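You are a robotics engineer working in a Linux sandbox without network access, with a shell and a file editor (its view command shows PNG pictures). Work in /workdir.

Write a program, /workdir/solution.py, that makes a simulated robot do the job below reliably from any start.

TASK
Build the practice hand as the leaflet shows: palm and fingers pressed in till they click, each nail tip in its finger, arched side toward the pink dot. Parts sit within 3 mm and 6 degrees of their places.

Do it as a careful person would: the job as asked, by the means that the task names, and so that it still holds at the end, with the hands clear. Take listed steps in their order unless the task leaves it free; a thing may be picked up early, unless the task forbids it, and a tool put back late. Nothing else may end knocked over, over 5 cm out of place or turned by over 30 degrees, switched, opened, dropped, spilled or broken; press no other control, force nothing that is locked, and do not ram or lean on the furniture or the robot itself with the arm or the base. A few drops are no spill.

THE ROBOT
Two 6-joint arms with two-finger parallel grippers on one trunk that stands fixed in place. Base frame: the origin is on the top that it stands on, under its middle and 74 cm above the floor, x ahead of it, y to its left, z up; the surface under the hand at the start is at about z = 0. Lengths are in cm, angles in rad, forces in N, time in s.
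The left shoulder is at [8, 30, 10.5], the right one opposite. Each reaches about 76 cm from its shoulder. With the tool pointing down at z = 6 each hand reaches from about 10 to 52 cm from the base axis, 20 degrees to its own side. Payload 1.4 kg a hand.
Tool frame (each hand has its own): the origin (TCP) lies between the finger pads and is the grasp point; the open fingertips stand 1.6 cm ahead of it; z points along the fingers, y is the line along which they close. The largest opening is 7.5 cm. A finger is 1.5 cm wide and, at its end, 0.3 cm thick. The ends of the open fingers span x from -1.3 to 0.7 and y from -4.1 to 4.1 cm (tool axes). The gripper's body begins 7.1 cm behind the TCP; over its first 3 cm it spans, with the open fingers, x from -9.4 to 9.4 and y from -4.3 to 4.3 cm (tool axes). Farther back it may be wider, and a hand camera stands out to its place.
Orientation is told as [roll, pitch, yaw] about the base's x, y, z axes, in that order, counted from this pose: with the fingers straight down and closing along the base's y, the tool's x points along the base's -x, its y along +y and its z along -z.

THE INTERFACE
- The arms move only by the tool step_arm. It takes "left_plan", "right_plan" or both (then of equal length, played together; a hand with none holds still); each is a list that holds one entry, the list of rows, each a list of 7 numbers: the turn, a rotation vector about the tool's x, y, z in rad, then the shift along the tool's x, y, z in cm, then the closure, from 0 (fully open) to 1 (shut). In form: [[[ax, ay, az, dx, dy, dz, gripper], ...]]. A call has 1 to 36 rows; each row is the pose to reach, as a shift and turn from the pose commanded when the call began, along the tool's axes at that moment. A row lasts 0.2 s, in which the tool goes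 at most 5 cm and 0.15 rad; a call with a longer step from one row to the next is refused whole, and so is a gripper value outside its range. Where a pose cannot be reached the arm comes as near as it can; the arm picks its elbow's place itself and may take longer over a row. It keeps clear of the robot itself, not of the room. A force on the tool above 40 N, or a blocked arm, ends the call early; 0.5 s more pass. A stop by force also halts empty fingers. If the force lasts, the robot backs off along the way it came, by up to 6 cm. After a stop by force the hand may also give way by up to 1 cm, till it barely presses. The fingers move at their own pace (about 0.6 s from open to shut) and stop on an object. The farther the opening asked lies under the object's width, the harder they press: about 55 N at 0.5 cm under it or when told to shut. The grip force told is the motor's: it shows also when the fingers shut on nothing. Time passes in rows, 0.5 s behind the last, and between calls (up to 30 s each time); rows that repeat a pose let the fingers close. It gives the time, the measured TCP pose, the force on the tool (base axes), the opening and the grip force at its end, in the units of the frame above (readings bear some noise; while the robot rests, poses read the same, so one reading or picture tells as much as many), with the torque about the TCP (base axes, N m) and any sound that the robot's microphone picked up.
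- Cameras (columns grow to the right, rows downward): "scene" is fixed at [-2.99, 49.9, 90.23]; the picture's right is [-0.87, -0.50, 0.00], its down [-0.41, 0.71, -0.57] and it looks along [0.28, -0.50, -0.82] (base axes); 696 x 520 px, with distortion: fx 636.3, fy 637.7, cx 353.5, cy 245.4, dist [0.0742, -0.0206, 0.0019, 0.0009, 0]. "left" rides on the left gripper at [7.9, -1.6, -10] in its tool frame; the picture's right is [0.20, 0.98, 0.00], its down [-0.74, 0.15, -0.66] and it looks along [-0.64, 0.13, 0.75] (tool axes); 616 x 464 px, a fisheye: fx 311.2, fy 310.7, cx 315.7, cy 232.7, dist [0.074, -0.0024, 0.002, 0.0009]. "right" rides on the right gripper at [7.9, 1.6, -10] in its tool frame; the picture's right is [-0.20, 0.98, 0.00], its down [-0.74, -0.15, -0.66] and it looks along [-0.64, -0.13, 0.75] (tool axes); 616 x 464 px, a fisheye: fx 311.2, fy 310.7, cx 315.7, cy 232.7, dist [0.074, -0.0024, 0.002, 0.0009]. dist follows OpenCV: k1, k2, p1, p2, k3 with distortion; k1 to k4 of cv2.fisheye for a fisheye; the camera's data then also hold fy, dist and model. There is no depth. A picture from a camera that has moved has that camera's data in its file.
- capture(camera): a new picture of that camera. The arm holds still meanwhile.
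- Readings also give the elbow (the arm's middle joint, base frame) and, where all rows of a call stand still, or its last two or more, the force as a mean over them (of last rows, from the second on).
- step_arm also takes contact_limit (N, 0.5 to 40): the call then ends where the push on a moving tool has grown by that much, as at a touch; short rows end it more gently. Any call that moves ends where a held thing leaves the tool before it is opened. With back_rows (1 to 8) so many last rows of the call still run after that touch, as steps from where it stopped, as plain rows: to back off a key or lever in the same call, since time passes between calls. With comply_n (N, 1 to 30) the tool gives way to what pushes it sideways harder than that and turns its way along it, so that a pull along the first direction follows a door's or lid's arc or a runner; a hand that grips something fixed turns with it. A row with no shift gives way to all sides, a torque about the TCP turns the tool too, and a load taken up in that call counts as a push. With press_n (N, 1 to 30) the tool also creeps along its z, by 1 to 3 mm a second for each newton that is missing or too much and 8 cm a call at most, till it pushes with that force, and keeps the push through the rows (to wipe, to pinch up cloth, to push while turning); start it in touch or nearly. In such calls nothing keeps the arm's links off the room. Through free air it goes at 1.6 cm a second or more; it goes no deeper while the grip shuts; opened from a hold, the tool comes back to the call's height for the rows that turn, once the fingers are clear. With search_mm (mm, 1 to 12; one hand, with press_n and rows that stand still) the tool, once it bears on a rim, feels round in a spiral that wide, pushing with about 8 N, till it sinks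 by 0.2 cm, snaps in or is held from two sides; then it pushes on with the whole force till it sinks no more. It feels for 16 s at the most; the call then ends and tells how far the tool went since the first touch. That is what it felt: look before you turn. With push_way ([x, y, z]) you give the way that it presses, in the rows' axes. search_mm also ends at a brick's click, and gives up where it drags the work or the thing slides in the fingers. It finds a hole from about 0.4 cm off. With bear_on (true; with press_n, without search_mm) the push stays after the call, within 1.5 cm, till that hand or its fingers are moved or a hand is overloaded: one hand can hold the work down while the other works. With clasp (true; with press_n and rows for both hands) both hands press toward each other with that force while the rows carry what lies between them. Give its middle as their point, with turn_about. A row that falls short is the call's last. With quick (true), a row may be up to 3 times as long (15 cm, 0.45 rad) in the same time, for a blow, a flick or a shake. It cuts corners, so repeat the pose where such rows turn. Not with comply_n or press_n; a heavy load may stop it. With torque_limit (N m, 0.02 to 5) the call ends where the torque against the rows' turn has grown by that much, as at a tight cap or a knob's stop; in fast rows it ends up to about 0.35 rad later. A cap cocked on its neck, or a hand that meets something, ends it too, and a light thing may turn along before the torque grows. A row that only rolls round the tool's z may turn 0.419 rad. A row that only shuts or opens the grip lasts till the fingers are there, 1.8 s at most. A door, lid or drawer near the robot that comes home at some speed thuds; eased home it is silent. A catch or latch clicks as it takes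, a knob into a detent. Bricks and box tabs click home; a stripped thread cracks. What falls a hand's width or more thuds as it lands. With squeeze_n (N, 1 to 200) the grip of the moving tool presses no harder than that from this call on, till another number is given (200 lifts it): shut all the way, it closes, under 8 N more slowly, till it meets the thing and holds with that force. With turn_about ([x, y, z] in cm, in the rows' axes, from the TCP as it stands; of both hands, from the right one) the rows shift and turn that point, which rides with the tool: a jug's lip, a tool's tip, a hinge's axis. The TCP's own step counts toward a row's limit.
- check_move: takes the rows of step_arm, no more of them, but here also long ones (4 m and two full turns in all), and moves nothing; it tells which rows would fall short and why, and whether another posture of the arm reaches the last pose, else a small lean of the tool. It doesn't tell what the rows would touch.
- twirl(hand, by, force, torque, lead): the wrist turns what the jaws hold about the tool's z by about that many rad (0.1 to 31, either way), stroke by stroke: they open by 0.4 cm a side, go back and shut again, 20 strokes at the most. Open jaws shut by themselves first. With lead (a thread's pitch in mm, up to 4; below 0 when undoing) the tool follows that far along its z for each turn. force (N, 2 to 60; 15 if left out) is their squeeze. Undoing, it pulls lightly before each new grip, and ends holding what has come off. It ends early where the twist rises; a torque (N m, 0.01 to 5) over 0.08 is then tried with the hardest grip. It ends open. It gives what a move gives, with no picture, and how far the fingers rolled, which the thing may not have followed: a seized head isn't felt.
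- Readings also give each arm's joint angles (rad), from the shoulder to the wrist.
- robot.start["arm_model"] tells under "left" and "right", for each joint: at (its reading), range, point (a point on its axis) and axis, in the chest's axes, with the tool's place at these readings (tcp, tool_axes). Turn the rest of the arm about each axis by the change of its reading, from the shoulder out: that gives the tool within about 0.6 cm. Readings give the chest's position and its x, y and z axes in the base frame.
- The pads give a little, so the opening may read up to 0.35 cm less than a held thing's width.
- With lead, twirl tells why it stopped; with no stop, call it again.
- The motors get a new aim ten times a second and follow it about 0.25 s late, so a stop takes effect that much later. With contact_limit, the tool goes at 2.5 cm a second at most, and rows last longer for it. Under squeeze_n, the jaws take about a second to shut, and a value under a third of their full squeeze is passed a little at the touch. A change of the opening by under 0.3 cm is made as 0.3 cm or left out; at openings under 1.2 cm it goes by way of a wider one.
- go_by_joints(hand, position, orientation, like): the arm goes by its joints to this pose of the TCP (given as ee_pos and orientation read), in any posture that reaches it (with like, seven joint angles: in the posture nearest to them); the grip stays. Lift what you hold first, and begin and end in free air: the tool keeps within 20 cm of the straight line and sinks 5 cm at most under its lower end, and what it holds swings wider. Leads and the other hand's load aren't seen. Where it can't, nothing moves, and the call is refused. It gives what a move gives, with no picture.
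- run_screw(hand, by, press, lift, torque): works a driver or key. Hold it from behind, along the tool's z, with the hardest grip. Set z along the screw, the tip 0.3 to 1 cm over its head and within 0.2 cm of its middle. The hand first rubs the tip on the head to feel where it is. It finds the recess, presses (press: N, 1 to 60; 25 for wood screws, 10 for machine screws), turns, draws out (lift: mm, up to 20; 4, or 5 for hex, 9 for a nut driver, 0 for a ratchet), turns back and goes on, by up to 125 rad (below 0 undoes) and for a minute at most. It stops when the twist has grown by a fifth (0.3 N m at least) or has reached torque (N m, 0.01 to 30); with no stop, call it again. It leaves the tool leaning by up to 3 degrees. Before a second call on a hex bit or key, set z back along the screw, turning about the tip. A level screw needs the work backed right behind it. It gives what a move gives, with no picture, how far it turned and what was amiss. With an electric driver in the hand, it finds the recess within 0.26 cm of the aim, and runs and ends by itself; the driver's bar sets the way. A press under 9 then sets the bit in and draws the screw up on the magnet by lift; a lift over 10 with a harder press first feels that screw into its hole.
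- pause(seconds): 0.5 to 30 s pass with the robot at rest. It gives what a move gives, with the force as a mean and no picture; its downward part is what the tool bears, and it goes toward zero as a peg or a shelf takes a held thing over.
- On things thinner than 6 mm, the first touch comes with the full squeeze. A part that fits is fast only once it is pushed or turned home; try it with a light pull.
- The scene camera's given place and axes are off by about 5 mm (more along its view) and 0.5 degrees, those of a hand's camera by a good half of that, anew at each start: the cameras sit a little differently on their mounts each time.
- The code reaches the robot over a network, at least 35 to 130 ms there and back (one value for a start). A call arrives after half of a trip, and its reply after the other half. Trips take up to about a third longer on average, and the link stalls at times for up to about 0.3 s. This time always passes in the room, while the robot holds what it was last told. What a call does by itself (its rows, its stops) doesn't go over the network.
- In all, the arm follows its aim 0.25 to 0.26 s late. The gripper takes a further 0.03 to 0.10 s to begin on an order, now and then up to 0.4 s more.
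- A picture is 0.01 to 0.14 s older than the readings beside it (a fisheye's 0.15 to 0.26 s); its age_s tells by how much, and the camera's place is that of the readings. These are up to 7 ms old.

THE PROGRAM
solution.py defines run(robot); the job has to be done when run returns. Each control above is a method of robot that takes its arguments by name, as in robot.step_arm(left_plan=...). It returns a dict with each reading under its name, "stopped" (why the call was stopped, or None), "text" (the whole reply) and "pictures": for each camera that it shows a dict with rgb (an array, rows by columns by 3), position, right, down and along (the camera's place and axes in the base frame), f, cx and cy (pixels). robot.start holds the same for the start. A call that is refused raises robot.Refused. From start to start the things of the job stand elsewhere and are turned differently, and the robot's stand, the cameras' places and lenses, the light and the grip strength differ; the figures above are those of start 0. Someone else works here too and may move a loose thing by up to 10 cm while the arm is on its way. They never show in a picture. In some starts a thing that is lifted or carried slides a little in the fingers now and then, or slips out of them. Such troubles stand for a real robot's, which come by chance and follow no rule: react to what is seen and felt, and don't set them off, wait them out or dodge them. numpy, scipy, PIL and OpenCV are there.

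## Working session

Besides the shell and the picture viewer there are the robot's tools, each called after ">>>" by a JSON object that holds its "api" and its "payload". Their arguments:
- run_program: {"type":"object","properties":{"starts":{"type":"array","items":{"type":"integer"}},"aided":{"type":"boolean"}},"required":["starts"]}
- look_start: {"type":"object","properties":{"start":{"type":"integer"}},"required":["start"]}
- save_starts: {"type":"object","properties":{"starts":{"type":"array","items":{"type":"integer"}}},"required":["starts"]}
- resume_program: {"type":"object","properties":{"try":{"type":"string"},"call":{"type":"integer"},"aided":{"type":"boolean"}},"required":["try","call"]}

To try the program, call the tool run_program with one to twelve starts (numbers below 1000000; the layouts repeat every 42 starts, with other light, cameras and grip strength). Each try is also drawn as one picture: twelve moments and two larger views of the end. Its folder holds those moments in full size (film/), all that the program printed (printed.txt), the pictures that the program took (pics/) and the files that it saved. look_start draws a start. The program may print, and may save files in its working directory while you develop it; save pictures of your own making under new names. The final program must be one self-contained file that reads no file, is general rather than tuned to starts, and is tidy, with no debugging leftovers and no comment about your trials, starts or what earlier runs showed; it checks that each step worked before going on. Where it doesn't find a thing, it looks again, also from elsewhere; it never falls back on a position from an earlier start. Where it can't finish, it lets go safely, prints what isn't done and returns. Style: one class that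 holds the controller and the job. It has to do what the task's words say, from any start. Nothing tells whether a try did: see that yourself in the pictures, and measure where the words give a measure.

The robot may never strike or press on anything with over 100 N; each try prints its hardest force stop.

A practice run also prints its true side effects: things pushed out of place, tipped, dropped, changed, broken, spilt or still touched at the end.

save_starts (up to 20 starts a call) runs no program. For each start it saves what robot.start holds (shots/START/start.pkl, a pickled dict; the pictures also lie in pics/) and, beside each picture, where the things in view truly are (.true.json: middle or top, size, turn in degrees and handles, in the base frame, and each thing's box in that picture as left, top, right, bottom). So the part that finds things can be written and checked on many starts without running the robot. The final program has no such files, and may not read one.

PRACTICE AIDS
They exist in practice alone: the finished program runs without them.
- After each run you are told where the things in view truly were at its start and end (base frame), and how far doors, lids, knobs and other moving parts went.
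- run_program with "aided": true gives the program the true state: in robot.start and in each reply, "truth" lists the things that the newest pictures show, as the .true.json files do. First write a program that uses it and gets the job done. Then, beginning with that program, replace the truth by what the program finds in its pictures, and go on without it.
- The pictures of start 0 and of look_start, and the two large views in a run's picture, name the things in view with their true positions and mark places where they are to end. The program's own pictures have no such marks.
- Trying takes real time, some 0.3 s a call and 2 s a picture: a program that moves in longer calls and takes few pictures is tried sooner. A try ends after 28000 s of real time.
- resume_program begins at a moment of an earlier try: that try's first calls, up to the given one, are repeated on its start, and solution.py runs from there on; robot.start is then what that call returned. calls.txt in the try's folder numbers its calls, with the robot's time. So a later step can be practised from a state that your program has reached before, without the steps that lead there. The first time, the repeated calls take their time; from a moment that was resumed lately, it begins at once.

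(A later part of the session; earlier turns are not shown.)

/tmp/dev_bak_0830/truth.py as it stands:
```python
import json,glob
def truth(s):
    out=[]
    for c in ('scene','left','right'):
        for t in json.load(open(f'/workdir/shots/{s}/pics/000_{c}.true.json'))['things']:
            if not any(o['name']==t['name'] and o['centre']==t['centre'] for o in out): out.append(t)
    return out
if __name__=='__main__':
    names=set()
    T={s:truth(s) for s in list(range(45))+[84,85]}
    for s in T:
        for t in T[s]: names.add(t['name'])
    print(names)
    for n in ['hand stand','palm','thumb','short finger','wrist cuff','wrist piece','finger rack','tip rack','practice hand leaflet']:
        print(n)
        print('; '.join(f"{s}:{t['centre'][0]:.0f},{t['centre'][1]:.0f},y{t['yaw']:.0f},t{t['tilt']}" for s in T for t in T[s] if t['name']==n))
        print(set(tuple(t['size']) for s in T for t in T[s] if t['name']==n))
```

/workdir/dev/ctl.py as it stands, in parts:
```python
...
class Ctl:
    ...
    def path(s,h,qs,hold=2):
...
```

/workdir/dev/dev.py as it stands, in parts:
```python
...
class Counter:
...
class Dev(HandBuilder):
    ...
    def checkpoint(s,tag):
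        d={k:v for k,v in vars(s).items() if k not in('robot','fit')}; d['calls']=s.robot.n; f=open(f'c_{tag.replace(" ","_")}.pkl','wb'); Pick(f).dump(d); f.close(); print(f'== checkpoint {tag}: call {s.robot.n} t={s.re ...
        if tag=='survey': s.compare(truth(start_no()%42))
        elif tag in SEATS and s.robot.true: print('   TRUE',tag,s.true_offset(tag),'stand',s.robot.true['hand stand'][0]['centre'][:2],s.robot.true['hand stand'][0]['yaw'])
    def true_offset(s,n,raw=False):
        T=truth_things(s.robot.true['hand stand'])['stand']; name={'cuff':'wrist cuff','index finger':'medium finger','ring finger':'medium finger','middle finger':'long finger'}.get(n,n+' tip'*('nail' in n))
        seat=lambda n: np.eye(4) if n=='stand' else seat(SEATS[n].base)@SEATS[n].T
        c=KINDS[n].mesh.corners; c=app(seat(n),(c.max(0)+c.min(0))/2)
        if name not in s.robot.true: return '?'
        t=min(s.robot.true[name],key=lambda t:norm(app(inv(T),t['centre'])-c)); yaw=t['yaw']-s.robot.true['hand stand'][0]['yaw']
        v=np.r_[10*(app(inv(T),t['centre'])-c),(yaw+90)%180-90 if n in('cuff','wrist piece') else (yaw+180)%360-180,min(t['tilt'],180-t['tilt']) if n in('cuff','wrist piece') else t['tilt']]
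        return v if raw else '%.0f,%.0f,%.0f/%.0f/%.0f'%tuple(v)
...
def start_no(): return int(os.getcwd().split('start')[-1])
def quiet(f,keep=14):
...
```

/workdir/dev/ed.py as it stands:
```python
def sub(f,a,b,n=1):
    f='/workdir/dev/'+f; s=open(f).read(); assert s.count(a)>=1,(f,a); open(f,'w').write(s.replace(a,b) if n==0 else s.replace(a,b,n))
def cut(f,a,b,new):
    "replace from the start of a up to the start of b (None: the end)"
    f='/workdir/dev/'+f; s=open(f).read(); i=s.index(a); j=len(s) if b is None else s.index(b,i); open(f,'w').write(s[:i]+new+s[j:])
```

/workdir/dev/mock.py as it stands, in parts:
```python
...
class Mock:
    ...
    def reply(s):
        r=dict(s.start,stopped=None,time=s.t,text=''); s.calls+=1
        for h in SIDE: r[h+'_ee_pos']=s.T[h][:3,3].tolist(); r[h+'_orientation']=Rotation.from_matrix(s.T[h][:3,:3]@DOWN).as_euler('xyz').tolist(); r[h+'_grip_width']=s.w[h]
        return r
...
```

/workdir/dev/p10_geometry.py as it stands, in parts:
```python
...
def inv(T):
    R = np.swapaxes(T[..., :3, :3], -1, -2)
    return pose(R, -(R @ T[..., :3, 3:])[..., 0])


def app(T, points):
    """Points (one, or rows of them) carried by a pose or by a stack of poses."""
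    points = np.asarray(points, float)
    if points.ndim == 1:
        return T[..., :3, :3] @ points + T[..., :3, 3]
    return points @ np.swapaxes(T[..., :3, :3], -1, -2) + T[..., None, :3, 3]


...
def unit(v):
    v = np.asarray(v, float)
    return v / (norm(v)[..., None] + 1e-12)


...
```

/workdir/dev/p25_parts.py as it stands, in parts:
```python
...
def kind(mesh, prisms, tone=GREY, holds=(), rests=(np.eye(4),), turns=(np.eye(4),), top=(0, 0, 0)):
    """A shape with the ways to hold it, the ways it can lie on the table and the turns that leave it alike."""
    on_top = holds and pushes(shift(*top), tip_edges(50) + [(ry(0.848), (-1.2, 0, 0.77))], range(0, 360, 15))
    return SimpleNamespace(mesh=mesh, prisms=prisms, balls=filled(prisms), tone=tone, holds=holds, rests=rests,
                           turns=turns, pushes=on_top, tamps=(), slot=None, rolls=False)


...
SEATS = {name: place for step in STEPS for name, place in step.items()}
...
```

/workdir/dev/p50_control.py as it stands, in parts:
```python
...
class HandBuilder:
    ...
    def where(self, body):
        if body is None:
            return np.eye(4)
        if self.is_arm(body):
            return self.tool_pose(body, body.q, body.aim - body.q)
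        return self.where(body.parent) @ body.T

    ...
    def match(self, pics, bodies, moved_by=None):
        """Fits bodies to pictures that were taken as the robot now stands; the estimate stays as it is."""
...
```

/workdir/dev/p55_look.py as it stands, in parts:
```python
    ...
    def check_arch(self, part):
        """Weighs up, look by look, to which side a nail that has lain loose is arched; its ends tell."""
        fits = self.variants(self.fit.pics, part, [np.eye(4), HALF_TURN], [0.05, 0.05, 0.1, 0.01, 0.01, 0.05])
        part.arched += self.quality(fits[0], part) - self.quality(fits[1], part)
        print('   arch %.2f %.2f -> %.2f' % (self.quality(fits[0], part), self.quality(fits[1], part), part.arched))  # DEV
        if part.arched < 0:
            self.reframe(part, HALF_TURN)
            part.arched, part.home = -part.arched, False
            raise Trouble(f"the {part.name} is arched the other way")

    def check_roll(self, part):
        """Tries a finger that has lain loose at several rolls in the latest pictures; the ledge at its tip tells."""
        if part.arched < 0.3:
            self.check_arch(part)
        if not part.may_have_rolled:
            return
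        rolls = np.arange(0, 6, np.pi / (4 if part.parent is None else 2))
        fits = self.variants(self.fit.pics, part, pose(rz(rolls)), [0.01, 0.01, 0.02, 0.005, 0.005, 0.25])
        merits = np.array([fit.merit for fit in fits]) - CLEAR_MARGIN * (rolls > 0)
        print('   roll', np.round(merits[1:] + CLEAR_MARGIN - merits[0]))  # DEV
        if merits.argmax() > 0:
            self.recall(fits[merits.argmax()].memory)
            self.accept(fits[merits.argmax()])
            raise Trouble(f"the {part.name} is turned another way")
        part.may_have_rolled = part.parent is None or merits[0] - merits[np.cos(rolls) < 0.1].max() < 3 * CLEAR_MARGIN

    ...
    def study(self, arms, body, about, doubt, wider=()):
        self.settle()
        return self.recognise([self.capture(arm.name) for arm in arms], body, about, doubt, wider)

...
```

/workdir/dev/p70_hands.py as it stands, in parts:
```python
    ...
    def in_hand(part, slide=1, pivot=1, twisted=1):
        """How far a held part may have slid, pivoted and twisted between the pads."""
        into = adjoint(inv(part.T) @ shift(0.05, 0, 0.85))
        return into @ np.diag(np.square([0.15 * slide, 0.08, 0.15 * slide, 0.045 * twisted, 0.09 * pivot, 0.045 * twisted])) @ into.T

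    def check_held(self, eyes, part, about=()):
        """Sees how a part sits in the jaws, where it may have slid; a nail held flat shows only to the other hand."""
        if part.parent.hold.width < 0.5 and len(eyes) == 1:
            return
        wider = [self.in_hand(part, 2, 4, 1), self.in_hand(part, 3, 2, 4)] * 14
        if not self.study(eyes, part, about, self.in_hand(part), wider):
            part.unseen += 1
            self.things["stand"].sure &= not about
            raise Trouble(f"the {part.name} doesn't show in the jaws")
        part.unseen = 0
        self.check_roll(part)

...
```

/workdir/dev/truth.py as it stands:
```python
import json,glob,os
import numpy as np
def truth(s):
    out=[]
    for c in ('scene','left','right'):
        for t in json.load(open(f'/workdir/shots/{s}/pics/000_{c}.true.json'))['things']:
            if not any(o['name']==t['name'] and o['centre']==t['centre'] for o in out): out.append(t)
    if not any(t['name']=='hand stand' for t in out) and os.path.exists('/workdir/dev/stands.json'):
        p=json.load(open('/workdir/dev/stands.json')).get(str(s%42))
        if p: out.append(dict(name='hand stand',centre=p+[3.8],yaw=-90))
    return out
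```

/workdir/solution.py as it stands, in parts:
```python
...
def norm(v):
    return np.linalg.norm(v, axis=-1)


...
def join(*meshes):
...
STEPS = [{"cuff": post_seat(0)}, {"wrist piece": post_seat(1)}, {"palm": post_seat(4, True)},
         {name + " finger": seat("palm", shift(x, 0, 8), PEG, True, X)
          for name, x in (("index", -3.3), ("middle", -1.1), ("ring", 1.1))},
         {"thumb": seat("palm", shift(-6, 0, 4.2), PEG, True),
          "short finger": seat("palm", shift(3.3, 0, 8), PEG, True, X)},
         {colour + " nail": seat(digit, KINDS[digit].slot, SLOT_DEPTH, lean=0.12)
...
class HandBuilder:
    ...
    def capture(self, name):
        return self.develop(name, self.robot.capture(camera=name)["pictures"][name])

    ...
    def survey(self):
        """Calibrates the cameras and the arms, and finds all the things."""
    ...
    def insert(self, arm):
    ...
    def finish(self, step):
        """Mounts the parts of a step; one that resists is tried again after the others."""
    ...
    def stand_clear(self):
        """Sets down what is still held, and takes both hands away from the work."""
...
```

```bash
cd /workdir/dev; cat > e.py <<'EOF'
from ed import *
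sub('p55_look.py','''        """Weighs up, look by look, to which side a nail that has lain loose is arched; its ends tell."""
''','''        """Weighs up, look by look, to which side a nail that has lain loose is arched; its ends or its seat tell."""
        eyes = app(inv(self.where(part)), np.array([self.where(self.cameras[pic["name"]])[:3, 3] for pic in self.fit.pics]))
        if part.parent is not self.things[SEATS[part.name].base] and abs(unit(eyes)[:, 2]).max() < 0.4:
            return
''')
sub('p55_look.py','if part.arched < 0.3:','if np.isfinite(part.arched):')
sub('p70_hands.py','''        """Sees how a part sits in the jaws, where it may have slid; a nail held flat shows only to the other hand."""
        if part.parent.hold.width < 0.5 and len(eyes) == 1:
            return
        wider = [self.in_hand(part, 2, 4, 1), self.in_hand(part, 3, 2, 4)] * 14
        if not self.study(eyes, part, about, self.in_hand(part), wider):
            part.unseen += 1
''','''        """Sees how a part sits in the jaws, where it may have slid; a nail shows well only to the other hand."""
        alone = bool(part.kind.tamps) and len(eyes) == 1
        if alone and part.parent.hold.width < 0.5:
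            return
        wider = [self.in_hand(part, 2, 4, 1), self.in_hand(part, 3, 2, 4)] * (1 if alone else 14)
        if not self.study(eyes, part, about, self.in_hand(part), wider):
            if alone:
                return
            part.unseen += 1
''')
EOF
python e.py; cat p25_parts.py; cat p60_plan.py
```

```text
# ---------------------------------------------------------------- the parts
# A part's frame is the one it has in the built hand: z up from where it bears on the part below, -y
# toward the pink dot, the thumb at -x.

X, Y, Z = np.eye(3)
JAW_CORNERS = np.array([[0.69, 0, 1.46], [-0.59, 0, 1.46], [-2.93, 0, -1.19]])
DISC_TOP, POST_TOP, PEG, NAIL_BED, SLOT_Y, SLOT_DEPTH = 1.38, 7.5, 1.2, 1.4, -0.315, 0.9
HOVER = 0.5
NAIL_TONES = {"yellow": YELLOW, "teal": TEAL, "red": RED, "blue": BLUE, "purple": PURPLE}


def grips(point, down, closings, tilts, width, play, pad=0.85, reach=None, cost=0.0, squeeze=200, flat=False):
    """Ways to hold a part.

    The jaws come along `down`, tilted about their closing line, and take the point `pad` ahead of the
    TCP. With `reach`, they go just that far beyond the point. They are opened by `play` more than `width`.
    For a `flat` thing their tips are set on what it lies on.
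    """
    found, middle = [], np.array([0.05, 0, pad])
    for closing in closings:
        for tilt in np.radians(tilts):
            R = np.c_[np.cross(closing, down), closing, down] @ ry(tilt)
            ahead = ((JAW_CORNERS - middle) @ R.T @ down).max()
            if reach is None or ahead < 1.35:
                at = point - R @ middle + (0 if reach is None else reach - ahead) * down
                found.append(SimpleNamespace(T=pose(R, at), width=width, opening=min(width + play, FULL_OPENING),
                                             point=np.array(point, float), cost=cost, squeeze=squeeze, flat=flat))
    return found


def pushes(face, edges, yaws):
    """Ways to bring shut jaws just over the origin of `face`, with a level edge of theirs that runs about along its y."""
    found = []
    for yaw in np.radians(yaws):
        for R, contact in edges:
            R = rz(yaw) @ DOWN @ R
            found.append(SimpleNamespace(T=face @ pose(R, HOVER * Z - R @ contact), width=0.0, opening=0.0,
                                         face=face, cost=3 * np.cos(yaw) ** 2, flat=False))
    return found


def tip_edges(most):
    return [(rx(tilt), (0.05, 0.27 * np.sign(tilt), 1.46)) for tilt in np.radians(range(-most, most + 1, 10))]


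def kind(mesh, prisms, tone=GREY, holds=(), rests=(np.eye(4),), turns=(np.eye(4),), top=(0, 0, 0)):
    """A shape with the ways to hold it, the ways it can lie on the table and the turns that leave it alike."""
    on_top = holds and pushes(shift(*top), tip_edges(50) + [(ry(0.848), (-1.2, 0, 0.77))], range(0, 360, 15))
    return SimpleNamespace(mesh=mesh, prisms=prisms, balls=filled(prisms), tone=tone, holds=holds, rests=rests,
                           turns=turns, pushes=on_top, tamps=(), slot=None, rolls=False)


def stand_kind():
    disc = loft([oval(r, r, z, count=64) for r, z in ((6.2, 0), (6.2, 1.2), (6.05, 1.35))], GREY, np.pi)
    post = loft([rect(0.8, 0.5, 1.2), rect(0.8, 0.5, POST_TOP - 0.2), rect(0.6, 0.3, POST_TOP)], GREY, np.pi)
    return kind(join(disc, post, patch(oval(0.82, 0.82, 1.37, 0, -4.42), PINK)),
                [prism((6.2, 6.2, 0.68), (0, 0, 0.68), 6.2), prism((0.8, 0.5, 3.1), (0, 0, 4.4))])


def leaflet_kind():
    lean = rx(-0.47)
    return kind(moved(loft([rect(21, 0.1, 0), rect(21, 0.1, 29.7)], GREY), pose(lean)),
                [prism((21, 2, 14), lean @ [0, 1.8, 16], 0, lean), prism((21, 2, 2), (0, 2, 2)),
                 prism((21, 4, 12), (0, 16, 12))])


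def rack_kind(a, b, top, hole, places):
    holes = [patch(rect(*hole, top + 0.01, x), WOOD) for x in places]
    return kind(join(loft([rounded(a, b, 0.4, 0), rounded(a, b, 0.4, top)], WOOD), *holes),
                [prism((a, b, top / 2), (0, 0, top / 2), 0.4)], WOOD)


def ring_kind(a, b, height, tone):
    mesh = join(loft([oval(a, b, 0, count=40), oval(a, b, height, count=40)], tone),
                patch(rect(0.84, 0.54, height + 0.01), tone), patch(rect(0.84, 0.54, -0.01), tone, False))
    over = pose(rx(np.pi), (0, 0, height))
    holds = grips(0.3 * height * Z, -Z, (Y, -Y), range(-45, 46, 15), 2 * b, 2.0, reach=0.08)
    holds += grips(0.3 * height * Z, -Z, (X, -X), range(-45, 46, 15), 2 * a, 2.0, reach=0.08, cost=0.8)
    holds += [SimpleNamespace(**dict(vars(hold), T=over @ hold.T, point=app(over, hold.point))) for hold in holds]
    rests = [np.eye(4)]
    if height > 2:
        rests.append(pose(rx(np.pi / 2), (0, 0, b)))
        for side in (Y, -Y):
            holds += grips(height / 2 * Z + 1.2 * side, -side, (Z, -Z), (-30, 0, 30), height, 2.0, cost=1.0)
    return kind(mesh, [prism((a, b, height / 2), (0, 0, height / 2), b)], tone, holds, rests,
                [turned @ pose(rz(yaw)) for turned in (np.eye(4), over) for yaw in (0, np.pi)], (1.9, 0, height))


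def palm_kind():
    body = ((0, 2.8, 2, 2), (0.8, 2.99, 1.935, 2.13), (1.8, 3.53, 1.845, 2.4), (3, 3.98, 1.78, 2.62),
            (4.2, 4.29, 1.675, 2.95), (5.5, 4.43, 1.58, 3.2), (6.8, 4.52, 1.465, 3.63), (8, 4.385, 1.105, 4))
    stub = ((0.55, -2.33, 0.6, 0.75), (1.3, -3.26, 1.41, 1.36), (2, -4.315, 1.36, 1.5), (2.7, -5.225, 1.385, 1.4),
            (3.4, -5.66, 1.3, 1.29), (4.2, -6, 1.125, 1.115))
    mesh = join(loft([oval(a, b, z, power=power) for z, a, b, power in body], SKIN),
                loft([oval(a, b, z, x, count=20) for z, x, a, b in stub], SKIN, 1.0),
                *[patch(rect(0.477, 0.374, z + 0.01, x), SKIN) for x, z in ((-6, 4.2), (-3.3, 8), (-1.1, 8), (1.1, 8), (3.3, 8))],
                patch(rect(0.826, 0.526, -0.01), SKIN, False))
    prisms = [prism((3.2, 1.9, 1), (0, 0, 1), 1.8), prism((4.2, 1.75, 1.5), (0, 0, 3.5), 1.4),
              prism((4.5, 1.5, 1.5), (0, 0, 6.5), 0.9), prism((1, 1.4, 1.6), (-4.5, 0, 2.2), 0.9, ry(-0.9)),
              prism((1.2, 1.2, 0.6), (-5.9, 0, 3.6), 1.2)]
    holds = grips((0, 0, 6.2), -Z, (Y, -Y), range(-60, 61, 15), 3.0, 2.4, pad=0.3)
    holds += grips((0, 0, 1.0), Z, (Y, -Y), range(-45, 46, 15), 3.9, 2.4, pad=0.3, cost=0.5)
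    inward, _, across = ry(0.25).T  # lying flat, it is taken between its top and the underside of the thumb's stub
    for tilt in range(-90, 91, 10):
        holds += grips((-4.364, 0, 4.79), inward, (across, -across), [tilt], 6.85, 1.0, 0.4, 0.7, 1.2 * np.cos(np.radians(tilt)))
    rests = [pose(rx(side * 1.655), (0, 0, 2.02)) for side in (1, -1)] + [np.eye(4), pose(rx(np.pi), (0, 0, 8))]
    return kind(mesh, prisms, SKIN, holds, rests, top=(0, 0, 8))


def digit_kind(length, lean=0.0):
    """A finger; the thumb's tip stands `lean` to the side of its peg."""
    ledge = length - NAIL_BED

    def bow(z):
        return lean * np.sin(np.pi / 2 * min(z / (0.8 * ledge), 1))

    levels = ((0, 0.8), (0.017, 0.925), (0.22, 0.868), (0.44, 0.888), (0.555, 0.928), (0.68, 0.876), (0.85, 0.895), (1, 0.875))
    rings = [oval(r, r, share * ledge, bow(share * ledge), count=24) for share, r in levels]
    for z, r in ((0.01, 0.875), (0.42, 0.885), (0.77, 0.838), (1.09, 0.672), (1.3, 0.415), (1.4, 0.15)):
        rings.append(np.maximum(oval(r, r, ledge + z, lean, count=24), [-9, -0.115, 0]))
    peg = loft([rect(0.33, 0.24, -PEG), rect(0.45, 0.358, 0.13 - PEG), rect(0.45, 0.358, 0)], GREY, np.pi)
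    mesh = join(loft(rings, SKIN, 0.95), peg, patch(rect(0.635, 0.19, ledge + 0.02, lean, SLOT_Y), SKIN))
    prisms = [prism((0.45, 0.36, 0.6), (0, 0, -0.6)), prism((0.9, 0.9, 1), (bow(1), 0, 1), 0.9),
              prism((0.9, 0.9, ledge / 2 - 1), (lean, 0, ledge / 2 + 1), 0.9),
              prism((0.7, 0.45, 0.6), (lean, 0.35, ledge + 0.6), 0.4)]
    around = rz(np.radians(range(0, 360, 15)))[:, :, 1]
    holds = []
    for pad, cost in ((0.5, 0.0), (1.0, 0.3)):
        holds += grips((lean, 0, ledge - 0.9), -Z, around, range(-90, 91, 15), 1.8, 1.5, pad, cost=cost)
    bent = ry(np.arctan(bow(1.5) - bow(0.5)))
    holds += grips((bow(1), 0, 1), bent @ Z, around @ bent.T, (-90, -75, -60, -45, 45, 60, 75, 90), 1.8, 1.5, 1.0, cost=0.8)
    for closing, width in ((X, 0.9), (Y, 0.72)):
        holds += grips((0, 0, -0.75), Z, (closing, -closing), range(-90, 46, 15), width, 1.8, 1.05, reach=0.45)
    rolls = (0.18, np.pi - 0.18, np.pi / 2) if lean else (np.pi,)
    rests = [pose(rx(np.pi / 2 - (0.062 if lean else 0)) @ rz(roll), (0, 0, 0.92)) for roll in rolls]
    digit = kind(mesh, prisms, SKIN, holds, rests, top=(lean, 0.1, length))
    digit.slot, digit.rolls = shift(lean, SLOT_Y, ledge - SLOT_DEPTH), not lean
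    return digit


def nail_kind(tone):
    u = np.linspace(-1, 1, 7)
    rings = [np.vstack([np.c_[half * u, arch * u * u - 0.16, z + 0 * u], np.c_[half * u, arch * u * u - 0.14, z + 0 * u][::-1]])
             for z, half, arch in ((0, 0.595, 0.3), (1.6, 0.585, 0.3), (2.3, 0.54, 0.3), (2.9, 0.465, 0.28), (3.52, 0.36, 0.23))]
    holds = grips((0, 0, 3.0), -Z, (Y, -Y), range(-90, 61, 5), 0.32, 1.3, reach=0.55, squeeze=15)
    holds += grips((0, 0.1, 2.9), -Z, (X, -X), range(-90, 61, 10), 1.0, 0.9, reach=0.55, cost=3.0, squeeze=8)
    holds += grips((0, 0, 0.5), Z, (Y, -Y), range(-60, 46, 15), 0.32, 1.3, reach=0.55, cost=1.0, squeeze=15)
    for side in (1, -1):  # lying flat, it is taken by its ends, and passed back by way of a hold on its middle
        holds += grips((0, 0, 1.76), side * Y, (Z, -Z), (-12, 0, 12), 3.52, 1.0, reach=0.08, cost=1.0, squeeze=15, flat=True)
        holds += grips((0, 0, 1.35), side * Y, (X, -X), (-30, -20), 1.2, 0.9, reach=0.35, cost=1.0, squeeze=8)
        holds += grips((0, 0, 1.45), side * X, (Y, -Y), (-30, -20), 0.32, 1.3, reach=0.5, cost=1.0, squeeze=15)
    nail = kind(loft(rings, tone, 1.0), [prism((0.6, 0.16, 1.75), (0, 0, 1.75))], tone, holds,
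                [pose(rx(side * np.pi / 2), (0, 0, 0.16)) for side in (1, -1)], top=(0, 0, 3.52))
    nail.prisms = [prism((0.6, 0.35, 1.75), (0, 0, 1.75))]  # too thick to pass between the balls of shut jaws
    nail.tamps = pushes(pose(np.c_[-Z, X, -Y], (0, -0.16, 1.75)), tip_edges(60), np.r_[45:136:15, 225:316:15])
    return nail


MEDIUM = digit_kind(7.1)
KINDS = {"stand": stand_kind(), "leaflet": leaflet_kind(),
         "finger rack": rack_kind(10.8, 2.4, 1.8, (0.52, 0.42), np.arange(-2, 3) * 4.2),
         "tip rack": rack_kind(8.8, 2.0, 1.33, (0.66, 0.22), np.arange(-2, 3) * 3.4),
         "cuff": ring_kind(3.18, 2.38, 1.0, GOLD), "wrist piece": ring_kind(2.82, 2.01, 3.0, SKIN), "palm": palm_kind(),
         "index finger": MEDIUM, "middle finger": digit_kind(8.2), "ring finger": MEDIUM,
         "thumb": digit_kind(5.6, -1.1), "short finger": digit_kind(5.6),
         **{colour + " nail": nail_kind(tone) for colour, tone in NAIL_TONES.items()}}


def seat(base, T, depth, clicks=False, aside=-Y, lean=0.0):
    """Where a part goes on its base, how far it slides in, from which side it is brought there, and how
    far it leans on a wall that guides it."""
    return SimpleNamespace(base=base, T=T, depth=depth, clicks=clicks, aside=aside, lean=lean)


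def post_seat(z, clicks=False):
    return seat("stand", shift(0, 0, DISC_TOP + z), POST_TOP - DISC_TOP - z, clicks)


# The leaflet's steps; within a step the order is free.
STEPS = [{"cuff": post_seat(0)}, {"wrist piece": post_seat(1)}, {"palm": post_seat(4, True)},
         {name + " finger": seat("palm", shift(x, 0, 8), PEG, True, X)
          for name, x in (("index", -3.3), ("middle", -1.1), ("ring", 1.1))},
         {"thumb": seat("palm", shift(-6, 0, 4.2), PEG, True),
          "short finger": seat("palm", shift(3.3, 0, 8), PEG, True, X)},
         {colour + " nail": seat(digit, KINDS[digit].slot, SLOT_DEPTH, lean=0.12)
          for colour, digit in (("red", "thumb"), ("purple", "index finger"), ("yellow", "middle finger"),
                                ("teal", "ring finger"), ("blue", "short finger"))}]
SEATS = {name: place for step in STEPS for name, place in step.items()}
RACKED = {**{name + " finger": ("finger rack", shift(x, 0, 1.8)) for name, x in (("index", -4.2), ("ring", 4.2), ("middle", 8.4))},
          **{colour + " nail": ("tip rack", shift(3.4 * (k - 2), 0, 0.42)) for k, colour in enumerate(NAIL_TONES)}}
SUPPORTS = ("stand", "finger rack", "tip rack")
IN_SEAT = [0.04, 0.04, 0.02, 0.02, 0.02, 0.03]

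    # ------------------------------------------------------------ choosing grips

    @staticmethod
    def pushing(arm, q, point, force):
        """How far the aims have to lie beyond the joints for the tool to bear on a point with a force (N)."""
        _, points, axes = chain(arm.name, q)
        return (np.cross(axes, point[..., None, :] - points) * force).sum(-1) / 100 / STIFFNESS

    def compliance(self, arm, q, point):
        """How far the aim has to run ahead for each newton of downward push (cm)."""
        return 100 * (self.pushing(arm, q, point, Z) ** 2 * STIFFNESS).sum(-1)

    def passing_costs(self, arm, tools, holds, ignore, care=0.1):
        """For each hold: how awkward its row of tool poses is for an arm; infinite if one can't be reached."""
        q = self.joints_for(arm, tools)
        slack, costs = margin(q).min(-1), np.full(len(q), np.inf)
        spans, other = np.array([(hold.opening, hold.width) for hold in holds]), self.other(arm)
        parked = self.arm_balls(other, self.rest_postures(other)[0])[-LINK_BALLS:] + [0, 0, 0, 1.0]
        for span in np.unique(spans[slack > 0.04], axis=0):
            k = np.flatnonzero((slack > 0.04) & (spans == span).all(1))
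            gaps = self.room(arm, q[k], ignore, list(set(span)), parked).min(-1)
            costs[k] = np.where(gaps > 0.02, 0.04 / np.maximum(leeway(q[k]).min(-1), 0.016) + care / (abs(gaps) + 0.06), np.inf)
        for T in [T for shunner, T in self.shunned if shunner is arm]:
            apart = inv(T) @ tools
            costs += 1.5 * np.exp(-norm(apart[..., :3, 3]) ** 2 / 25 - 5 * (3 - np.trace(apart[..., :3, :3], 0, -2, -1))).max(-1)
        return costs

    def pick_costs(self, arm, part, holds, T=None):
        tools = (self.where(part) if T is None else T) @ np.array([hold.T for hold in holds])
        tools = np.stack([tools @ shift(0, 0, -4), tools @ shift(0, 0, -1.5), tools, shift(0, 0, 2.5) @ tools], 1)
        return self.passing_costs(arm, tools, holds, [part]) + [hold.cost for hold in holds]

    def seat_pose(self, part):
        return self.where(self.things[SEATS[part.name].base]) @ SEATS[part.name].T

    def place_costs(self, arm, part, holds):
        """The cost of seating a part with each hold (rows) in each of its like turns (columns)."""
        place, seat, costs = SEATS[part.name], self.seat_pose(part), []
        for turned in part.kind.turns:
            held = turned @ np.array([hold.T for hold in holds])
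            way = [1.5 * place.aside + 2.3 * Z, 0.6 * place.aside + 1.2 * Z, -0.3 * Y, (0.3 - 2.5 * place.lean) * Y]
            tools = seat @ np.stack([held, held @ shift(0, 0, -1.5), held @ shift(0, 0, -3.5)]
                                    + [shift(*point + place.depth * Z) @ held for point in way], 1)
            cost = self.passing_costs(arm, tools, holds, [part], 0.25) + 0.8 * np.arccos(np.clip(-held[:, 2, 2], -1, 1)) ** 2
            if place.clicks:
                q = self.joints_for(arm, tools[:, 0])
                cost += self.press_costs(arm, q, seat[:3, 3])
            costs.append(cost)
        return np.transpose(costs)

    def press_costs(self, arm, q, point):
        return (6 * np.maximum(-margin(q + self.pushing(arm, q, point, -30 * Z)), 0)
                + 4 * np.maximum(self.compliance(arm, q, point) - 0.45, 0))

    def push_costs(self, arm, part, pushes):
        tools, face = self.where(part) @ np.array([push.T for push in pushes]), self.where(part) @ pushes[0].face
        costs = 2 * self.press_costs(arm, self.joints_for(arm, tools), face[:3, 3]) if SEATS[part.name].clicks else 0
        tools = np.stack([tools @ shift(0, 0, -4), shift(*1.3 * face[:3, 2]) @ tools, shift(*-HOVER * face[:3, 2]) @ tools], 1)
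        return costs + self.passing_costs(arm, tools, pushes, [part], 0.25) + [push.cost for push in pushes]

    def resting_place(self, arm, part, hold, slant):
        """A pose on the table, clear of other things, in which a held part can be let go and is best taken again.

        With `slant`, the part may stand aslant by about that much, to tip over from there.
        """
        count = 2000
        rests = np.array([rest @ turned for rest in part.kind.rests for turned in part.kind.turns])
        rests = rests[self.rng.integers(len(rests), size=count)] @ pose(rz(self.rng.uniform(-np.pi, np.pi, count) * part.kind.rolls))
        slants = self.rng.normal(0, slant, (count, 3)) * [1, 1, 0]
        places = pose(rz(self.rng.uniform(-np.pi, np.pi, count)) @ rexp(slants), self.rng.uniform([18, -35, 0], [48, 35, 0], (count, 3)))
        places = places @ rests
        places[:, 2, 3] -= app(places, part.kind.mesh.corners)[..., 2].min(1)
        clear = gap_to_prisms(carried(places, part.kind.balls), self.obstacles(arm, [part]), 8.0)
        tools = places @ hold.T
        tools = np.stack([shift(0, 0, 4) @ tools, tools, tools @ shift(0, 0, -4)], 1)
        costs = self.passing_costs(arm, tools, [hold] * count, [part]) + np.where(clear > 2 + 3 * slant, -0.2 * clear, np.inf)
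        best = places[self.shortlist(costs + 0.03 * norm(places[:, :3, 3] - OPEN_TABLE) + 3 * norm(slants), 6)]
        return min(best, key=lambda T: 0 if slant else self.choose_pick(part, T).cost, default=None)

    def choose_pick(self, part, T=None):
        """The arm and the hold to take a part with, if any; it is handed over where no hold does for both ends."""
        holds, choices = part.kind.holds, []
        picks = {hand: self.pick_costs(arm, part, holds, T) for hand, arm in self.arms.items()}
        for hand, arm in self.arms.items():
            k = np.flatnonzero(np.isfinite(picks[hand]))
            if len(k):
                costs = picks[hand][k] + np.minimum(self.place_costs(arm, part, [holds[i] for i in k]).min(1), 100)
                choices.append((costs.min(), arm, holds[k[costs.argmin()]]))
        if choices and min(choice[0] for choice in choices) > HANDOVER_COST + 1.5:
            for hand, arm in self.arms.items():
                passing = self.plan_handover(arm, part, holds, picks[hand])
                if passing:
                    choices.append((passing.cost, arm, passing.given))
        cost, arm, hold = min(choices, key=lambda choice: choice[0], default=(np.inf, None, None))
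        return SimpleNamespace(cost=cost, arm=arm, hold=hold)

    def shortlist(self, costs, count):
        order = np.argsort(costs + self.rng.uniform(0, 1, len(costs)))[:count]
        return order[np.isfinite(costs[order])]

    def pair_costs(self, arm, holds, others):
        """How tight it gets for each hold of an arm (rows) beside each hold of the other arm (columns)."""
        a, b = (np.array([carried(hold.T, gripper_balls(hand, hold.opening, hold.width)) for hold in some])
                for hand, some in ((arm.name, holds), (OTHER[arm.name], others)))
        for balls in (a, b):
            balls[:, -BODY_BALLS:, 3] += 0.5
        gaps = np.array([(cdist(balls[:, :3], b[..., :3].reshape(-1, 3)) - balls[:, 3:]).min(0) for balls in a])
        gaps = (gaps.reshape(len(a), len(b), -1) - b[..., 3]).min(-1)
        return np.where(gaps > 0.45, HANDOVER_COST + 0.5 / np.maximum(gaps - 0.25, 0.2), np.inf)

    def plan_handover(self, giver, part, holds, costs):
        """Two holds that leave each other room, and a place in the air where both arms reach them.

        The taker's hold either serves for seating the part, or for giving it back to a hold that does.
        """
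        taker, takes = self.other(giver), part.kind.holds
        own = np.array([hold.cost for hold in takes])
        onward, back = (self.place_costs(arm, part, takes).min(1) + own for arm in (taker, giver))
        gives, taken, best = self.shortlist(costs, 45), self.shortlist(onward, 45), self.shortlist(back, 30)
        returned = {}
        if len(best):
            spare = self.rng.permutation(len(takes))[:110]
            via = self.pair_costs(taker, [takes[j] for j in spare], [takes[j] for j in best]) + back[best] + own[spare, None]
            returned = {j: takes[best[row.argmin()]] for j, row in zip(spare, via) if row.min() < onward[j]}
            onward[spare] = np.minimum(onward[spare], via.min(1))
            taken = np.union1d(taken, spare)
        if not len(gives) or not len(taken):
            return None
        pairs = costs[gives, None] + self.pair_costs(giver, [holds[i] for i in gives], [takes[j] for j in taken]) + onward[taken]
        for _ in range(25):
            i, j = np.unravel_index(pairs.argmin(), pairs.shape)
            if not np.isfinite(pairs[i, j]):
                break
            given, take = holds[gives[i]], takes[taken[j]]
            place = self.meeting_place(giver, part, given, take)
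            if place is not None and taken[j] in returned and self.meeting_place(taker, part, take, returned[taken[j]]) is None:
                pairs[:, j] = np.inf
            elif place is not None:
                return SimpleNamespace(cost=pairs[i, j], given=given, taken=take, place=place)
            pairs[:, j] += 0.3
            pairs[i, j] = np.inf
        return None

    def meeting_place(self, giver, part, given, taken):
        taker, back = self.other(giver), np.array([np.eye(4), shift(0, 0, -5)])

        def reach(places):
            give, take = (self.joints_for(arm, places[:, None] @ hold.T @ back) for arm, hold in ((giver, given), (taker, taken)))
            return give, take, np.minimum(margin(give), margin(take)).min(1)

        low, high = np.array([[20, -15, 14], [42, 18, 36]])
        places = pose(Rotation.random(3000, self.rng).as_matrix(), self.rng.uniform(low, high, (3000, 3)))
        places = places[np.argsort(-reach(places)[2])[:50]]
        near = places[:, None] @ nudge(self.rng.normal(0, [3, 3, 3, 0.2, 0.2, 0.2], (1500, 6))).reshape(50, 30, 4, 4)
        near[..., :3, 3] = np.clip(near[..., :3, 3], low, high)
        places = np.vstack([places, near[np.arange(50), reach(near.reshape(-1, 4, 4))[2].reshape(50, 30).argmax(1)]])
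        give, take, slack = reach(places)
        k = np.flatnonzero(slack > 0.12)
        if not len(k):
            return None
        a, b = self.arm_balls(giver, give[k, 0])[:, JAW_BALLS:, None], self.arm_balls(taker, take[k, 0])[:, None, -LINK_BALLS:]
        c, d = self.arm_balls(taker, take[k, 0])[:, JAW_BALLS:, None], self.arm_balls(giver, give[k, 0])[:, None, -LINK_BALLS:]
        gaps = np.min([(norm(a[..., :3] - b[..., :3]) - a[..., 3] - b[..., 3]).min((1, 2)),
                       (norm(c[..., :3] - d[..., :3]) - c[..., 3] - d[..., 3]).min((1, 2)),
                       self.room(giver, give[k], [part], None, NOBODY).min(1),
                       self.room(taker, take[k], [part], None, NOBODY).min(1),
                       gap_to_prisms(np.c_[places[k, :3, 3], np.full(len(k), 8.0)][:, None], self.obstacles(giver, [part]))], 0)
        merit = np.where(gaps > 2.5, np.minimum(slack[k], 0.4) - 0.01 * places[k, 2, 3], -np.inf)
        return places[k[merit.argmax()]] if np.isfinite(merit.max()) else None

    def shoves(self, part, count=500):
        """Pushes along the table that keep a part clear of other things: where they touch, their strokes, its poses."""
        T = self.where(part)
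        skin = app(T, cloud(part.kind.mesh, part.kind.tone)[::3]) * [1, 1, 0]
        middle, size = skin.mean(0), 0.7 * norm(skin.std(0))
        heading, aside, length = self.rng.uniform([-np.pi, 0.1, 2.5], [np.pi, 0.9, 9], (count, 3)).T
        along, across = np.moveaxis(skin @ rz(heading), -1, 0)[:2]
        line = across.min(1) + aside * np.ptp(across, axis=1)
        touches = skin[(along + 100 * (abs(across - line[:, None]) > 0.3)).argmin(1)]
        strokes = rz(heading)[:, :, 0] * length[:, None]
        places, yaws, poses = np.tile(middle, (count, 1)), np.zeros(count), []
        for _ in range(8):
            lever, step = (rz(yaws) @ (touches - middle)[..., None])[..., 0], strokes / 8
            slide = (size ** 2 * step + lever * (lever * step).sum(1)[:, None]) / (size ** 2 + norm(lever)[:, None] ** 2)
            places, yaws = places + slide, yaws + np.cross(lever, slide)[:, 2] / size ** 2
            poses.append(pose(rz(yaws), places) @ shift(*-middle) @ T)
        poses = np.stack(poses, 1)
        solids = self.obstacles(self.arms["left"], [part])
        gaps = gap_to_prisms(carried(poses, part.kind.balls), solids)
        least = min(gap_to_prisms(carried(T, part.kind.balls), solids) - 0.1, 1.2)
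        merit = np.minimum(gaps[:, -1], 4) - 0.1 * norm(places - OPEN_TABLE) + self.rng.uniform(0, 3, count)
        k = np.argsort(-merit)
        k = k[(gaps[k].min(1) > least) & (abs(yaws[k]) < 1.3)]
        return touches[k], strokes[k], poses[k]

    def plan_shove(self, part):
        """A push with shut jaws that should leave a part where it can be taken, or nearer to that."""
        T, plans = self.where(part), []
        height = min(0.4 * app(T, part.kind.mesh.corners)[:, 2].max(), 0.6)
        for touch, stroke, poses in zip(*self.shoves(part)):
            lean = np.c_[self.rng.uniform(-height, height, (150, 2)), np.zeros(150)]
            R = rexp(lean) @ rz(self.rng.uniform(-np.pi, np.pi, 150)) @ DOWN
            tools = pose(R, touch + height * Z - R @ [0.05, 0, 1.46])
            tools = tools[gap_to_prisms(carried(shift(*-unit(stroke)) @ tools, gripper_balls("left", 0)),
                                        placed(part.kind.prisms, T)) > 0.1]
            starts, ends = shift(*-1.8 * unit(stroke)) @ tools, shift(*stroke) @ tools
            rows = np.stack([starts @ shift(0, 0, -4), starts, (starts + ends) / 2, ends, shift(0, 0, 4) @ ends], 1)
            holds = [SimpleNamespace(T=inv(T) @ start, opening=0.0, width=0.0, flat=height < 0.25) for start in starts]
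            costs = {hand: self.passing_costs(arm, rows, holds, [part]) for hand, arm in self.arms.items()}
            hand = min(costs, key=lambda hand: costs[hand].min(initial=np.inf))
            if np.isfinite(costs[hand]).any():
                picks = [min(self.pick_costs(arm, part, part.kind.holds, after).min() for arm in self.arms.values())
                         for after in poses[[4, 7]]]
                cost = costs[hand].min() + np.minimum(picks, 8).sum() + 0.3 * norm(poses[-1, :3, 3] - OPEN_TABLE)
                plans.append(SimpleNamespace(cost=cost, arm=self.arms[hand],
                                             hold=holds[costs[hand].argmin()], stroke=stroke + 1.8 * unit(stroke), after=poses[-1]))
            if len(plans) == 20:
                break
        return min(plans, key=lambda plan: plan.cost, default=None)
```

```bash
cd /workdir/runs; for r in 033 034 035 036 037 038 039 040 041 045; do for d in ${r}_start*; do [ -f $d/log.txt ] && echo "$d $(grep -E '^[a-z ]+: ' $d/log.txt | sed -E 's/^[a-z ]+: the //' | grep -E 'slipped|where it was|wasn.t found' | tr '\n' ';' | cut -c1-200)"; done; done 2>/dev/null | awk 'NF>1'; ls | grep -E '^0(3[3-9]|4[015])_start' | wc -l
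```

```text
034_start101 palm slipped out of the left hand;
034_start102 palm slipped out of the left hand;
034_start104 palm slipped out of the right hand;
034_start87 blue nail wasn't found;blue nail wasn't found;blue nail wasn't found;
034_start92 palm isn't where it was;palm slipped out of the left hand;palm wasn't found;palm wasn't found;palm wasn't found;
034_start93 red nail wasn't found;
038_start107 purple nail slipped out of the left hand;purple nail slipped out of the right hand;
038_start97 wrist piece slipped out of the left hand;purple nail slipped out of the left hand;purple nail wasn't found;purple nail wasn't found;purple nail wasn't found;purple nail wasn't found;
040_start160 thumb wasn't found;thumb wasn't found;thumb isn't where it was;
040_start164 purple nail slipped out of the right hand;purple nail isn't where it was;purple nail wasn't found;
65
```

```bash
cd /workdir/runs; ls 045_start122 | grep -vE '^(l|s|p)[0-9]+' | head -30; grep -il -E 'someone|somebody|disturb|moved by' 0[34]*/*.txt 2>/dev/null | head; for r in 033 034 035 037 038 040 045; do for d in ${r}_start*; do [ -f $d/log.txt ] && grep -E '^[a-z ]+: ' $d/log.txt | sed -E 's/^[a-z ]+: //; s/(red|purple|yellow|teal|blue) nail/NAIL/; s/(index|middle|ring|short) finger/FINGER/; s/left|right/X/' | cut -c1-70; done; done | sort | uniq -c | sort -rn | head -50
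```

```text
c_blue_nail.pkl
c_cuff.pkl
c_index_finger.pkl
c_middle_finger.pkl
c_palm.pkl
c_purple_nail.pkl
c_red_nail.pkl
c_ring_finger.pkl
c_short_finger.pkl
c_survey.pkl
c_teal_nail.pkl
c_thumb.pkl
c_wrist_piece.pkl
c_yellow_nail.pkl
calls.txt
film
film.png
log.txt
pics
printed.txt
solution.py
     16 the X arm was stopped: None
     13 the jaws didn't close on the NAIL
     13 the cuff doesn't go into its place
     10 the FINGER is turned another way
      9 the jaws don't get to the palm
      9 the NAIL wasn't found
      9 the NAIL doesn't show in the jaws
      8 the jaws don't get to the NAIL
      6 no way to take the NAIL
      4 the palm slipped out of the X hand
      4 the jaws didn't close on the FINGER
      4 the NAIL slipped out of the X hand
      4 the NAIL doesn't go into its place
      3 the palm wasn't found
      2 the thumb wasn't found
      2 the jaws don't get to the wrist piece
      2 the jaws don't get to the cuff
      2 the jaws didn't close on the cuff
      2 the NAIL is arched the other way
      2 the FINGER doesn't go into its place
      2 no free way for the X arm
      1 the wrist piece slipped out of the X hand
      1 the wrist piece doesn't go into its place
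      1 the thumb isn't where it was
      1 the thumb doesn't show in its place
      1 the palm isn't where it was
      1 the palm doesn't go into its place
      1 the jaws don't get to the thumb
      1 the NAIL jams in its rack
      1 the NAIL isn't where it was
      1 the NAIL doesn't show in its place
      1 no room for the jaws at the NAIL
      1 no room for the X arm
```

```bash
cd /workdir/runs; for r in 032 033 034 035 037 038 040 042 044 045; do for d in ${r}_start*; do [ -f $d/log.txt ] && python3 - "$d" <<'EOF'
import sys,re
d=sys.argv[1]
for l in open(d+'/log.txt'):
    if l.startswith('errors'):
        big=[x for x in l.split()[1:] if ':' in x and ('LOST' in x or (re.match(r'.*:[\d.]+,',x) and float(x.split(':')[1].split(',')[0])>2.2))]
        if big: print(d,big)
EOF
done; done; tail -5 045_start122/printed.txt; head -5 045_start122/calls.txt
```

```text
033_start46 ['cuff:2.4,5', 'thumb:2.8,11']
034_start104 ['stand:6.3,0']
038_start106 ['leafl:3.1,1']
040_start156 ['wrist:2.3,2']
040_start157 ['stand:5.4,0', 'short:LOST']
040_start160 ['thumb:30.2,120']
040_start164 ['leafl:27.9,61']
040_start166 ['leafl:2.9,1']
purple nail: the purple nail is arched the other way
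purple nail: no room for the jaws at the purple nail
purple nail: the purple nail is arched the other way
The hand is built.
ODD 
1 0.8 s go_by_joints
2 1.6 s go_by_joints
3 5.2 s step_arm
4 7.1 s step_arm
5 7.2 s capture
```

```bash
cd /workdir/dev; cat > b_drop2.py <<'EOF'
import sys; sys.path.insert(0,'/workdir/dev')
from dev import *
from b_drop import B
NAMES=[n for n in SEATS if 'nail' not in n]
class C(B):
    def which(s,n):
        k=start_no()
        return n in (NAMES[k%3],NAMES[3+k%5],NAMES[3+(k//5+k+2)%5])
def job(robot):
    s=C(Counter(robot)); s.survey(); s.checkpoint('survey')
    try:
        for step in STEPS[:-1]: s.finish(step)
    except Trouble as t: print('FAILED',t)
    s.stand_clear(); s.robot.capture(camera='scene')
    print('RES',' '.join(n[:3]+':'+s.true_offset(n) for n in NAMES if not s.things[n].home or norm(s.true_offset(n,True)[:3])>1.9),'t',s.reply['time'])
def run(robot): quiet(lambda: job(robot),7)
EOF
cp b_drop2.py /workdir/solution.py; python -c "import b_drop2; print(b_drop2.NAMES)"
```

```text
['cuff', 'wrist piece', 'palm', 'index finger', 'middle finger', 'ring finger', 'thumb', 'short finger']
```

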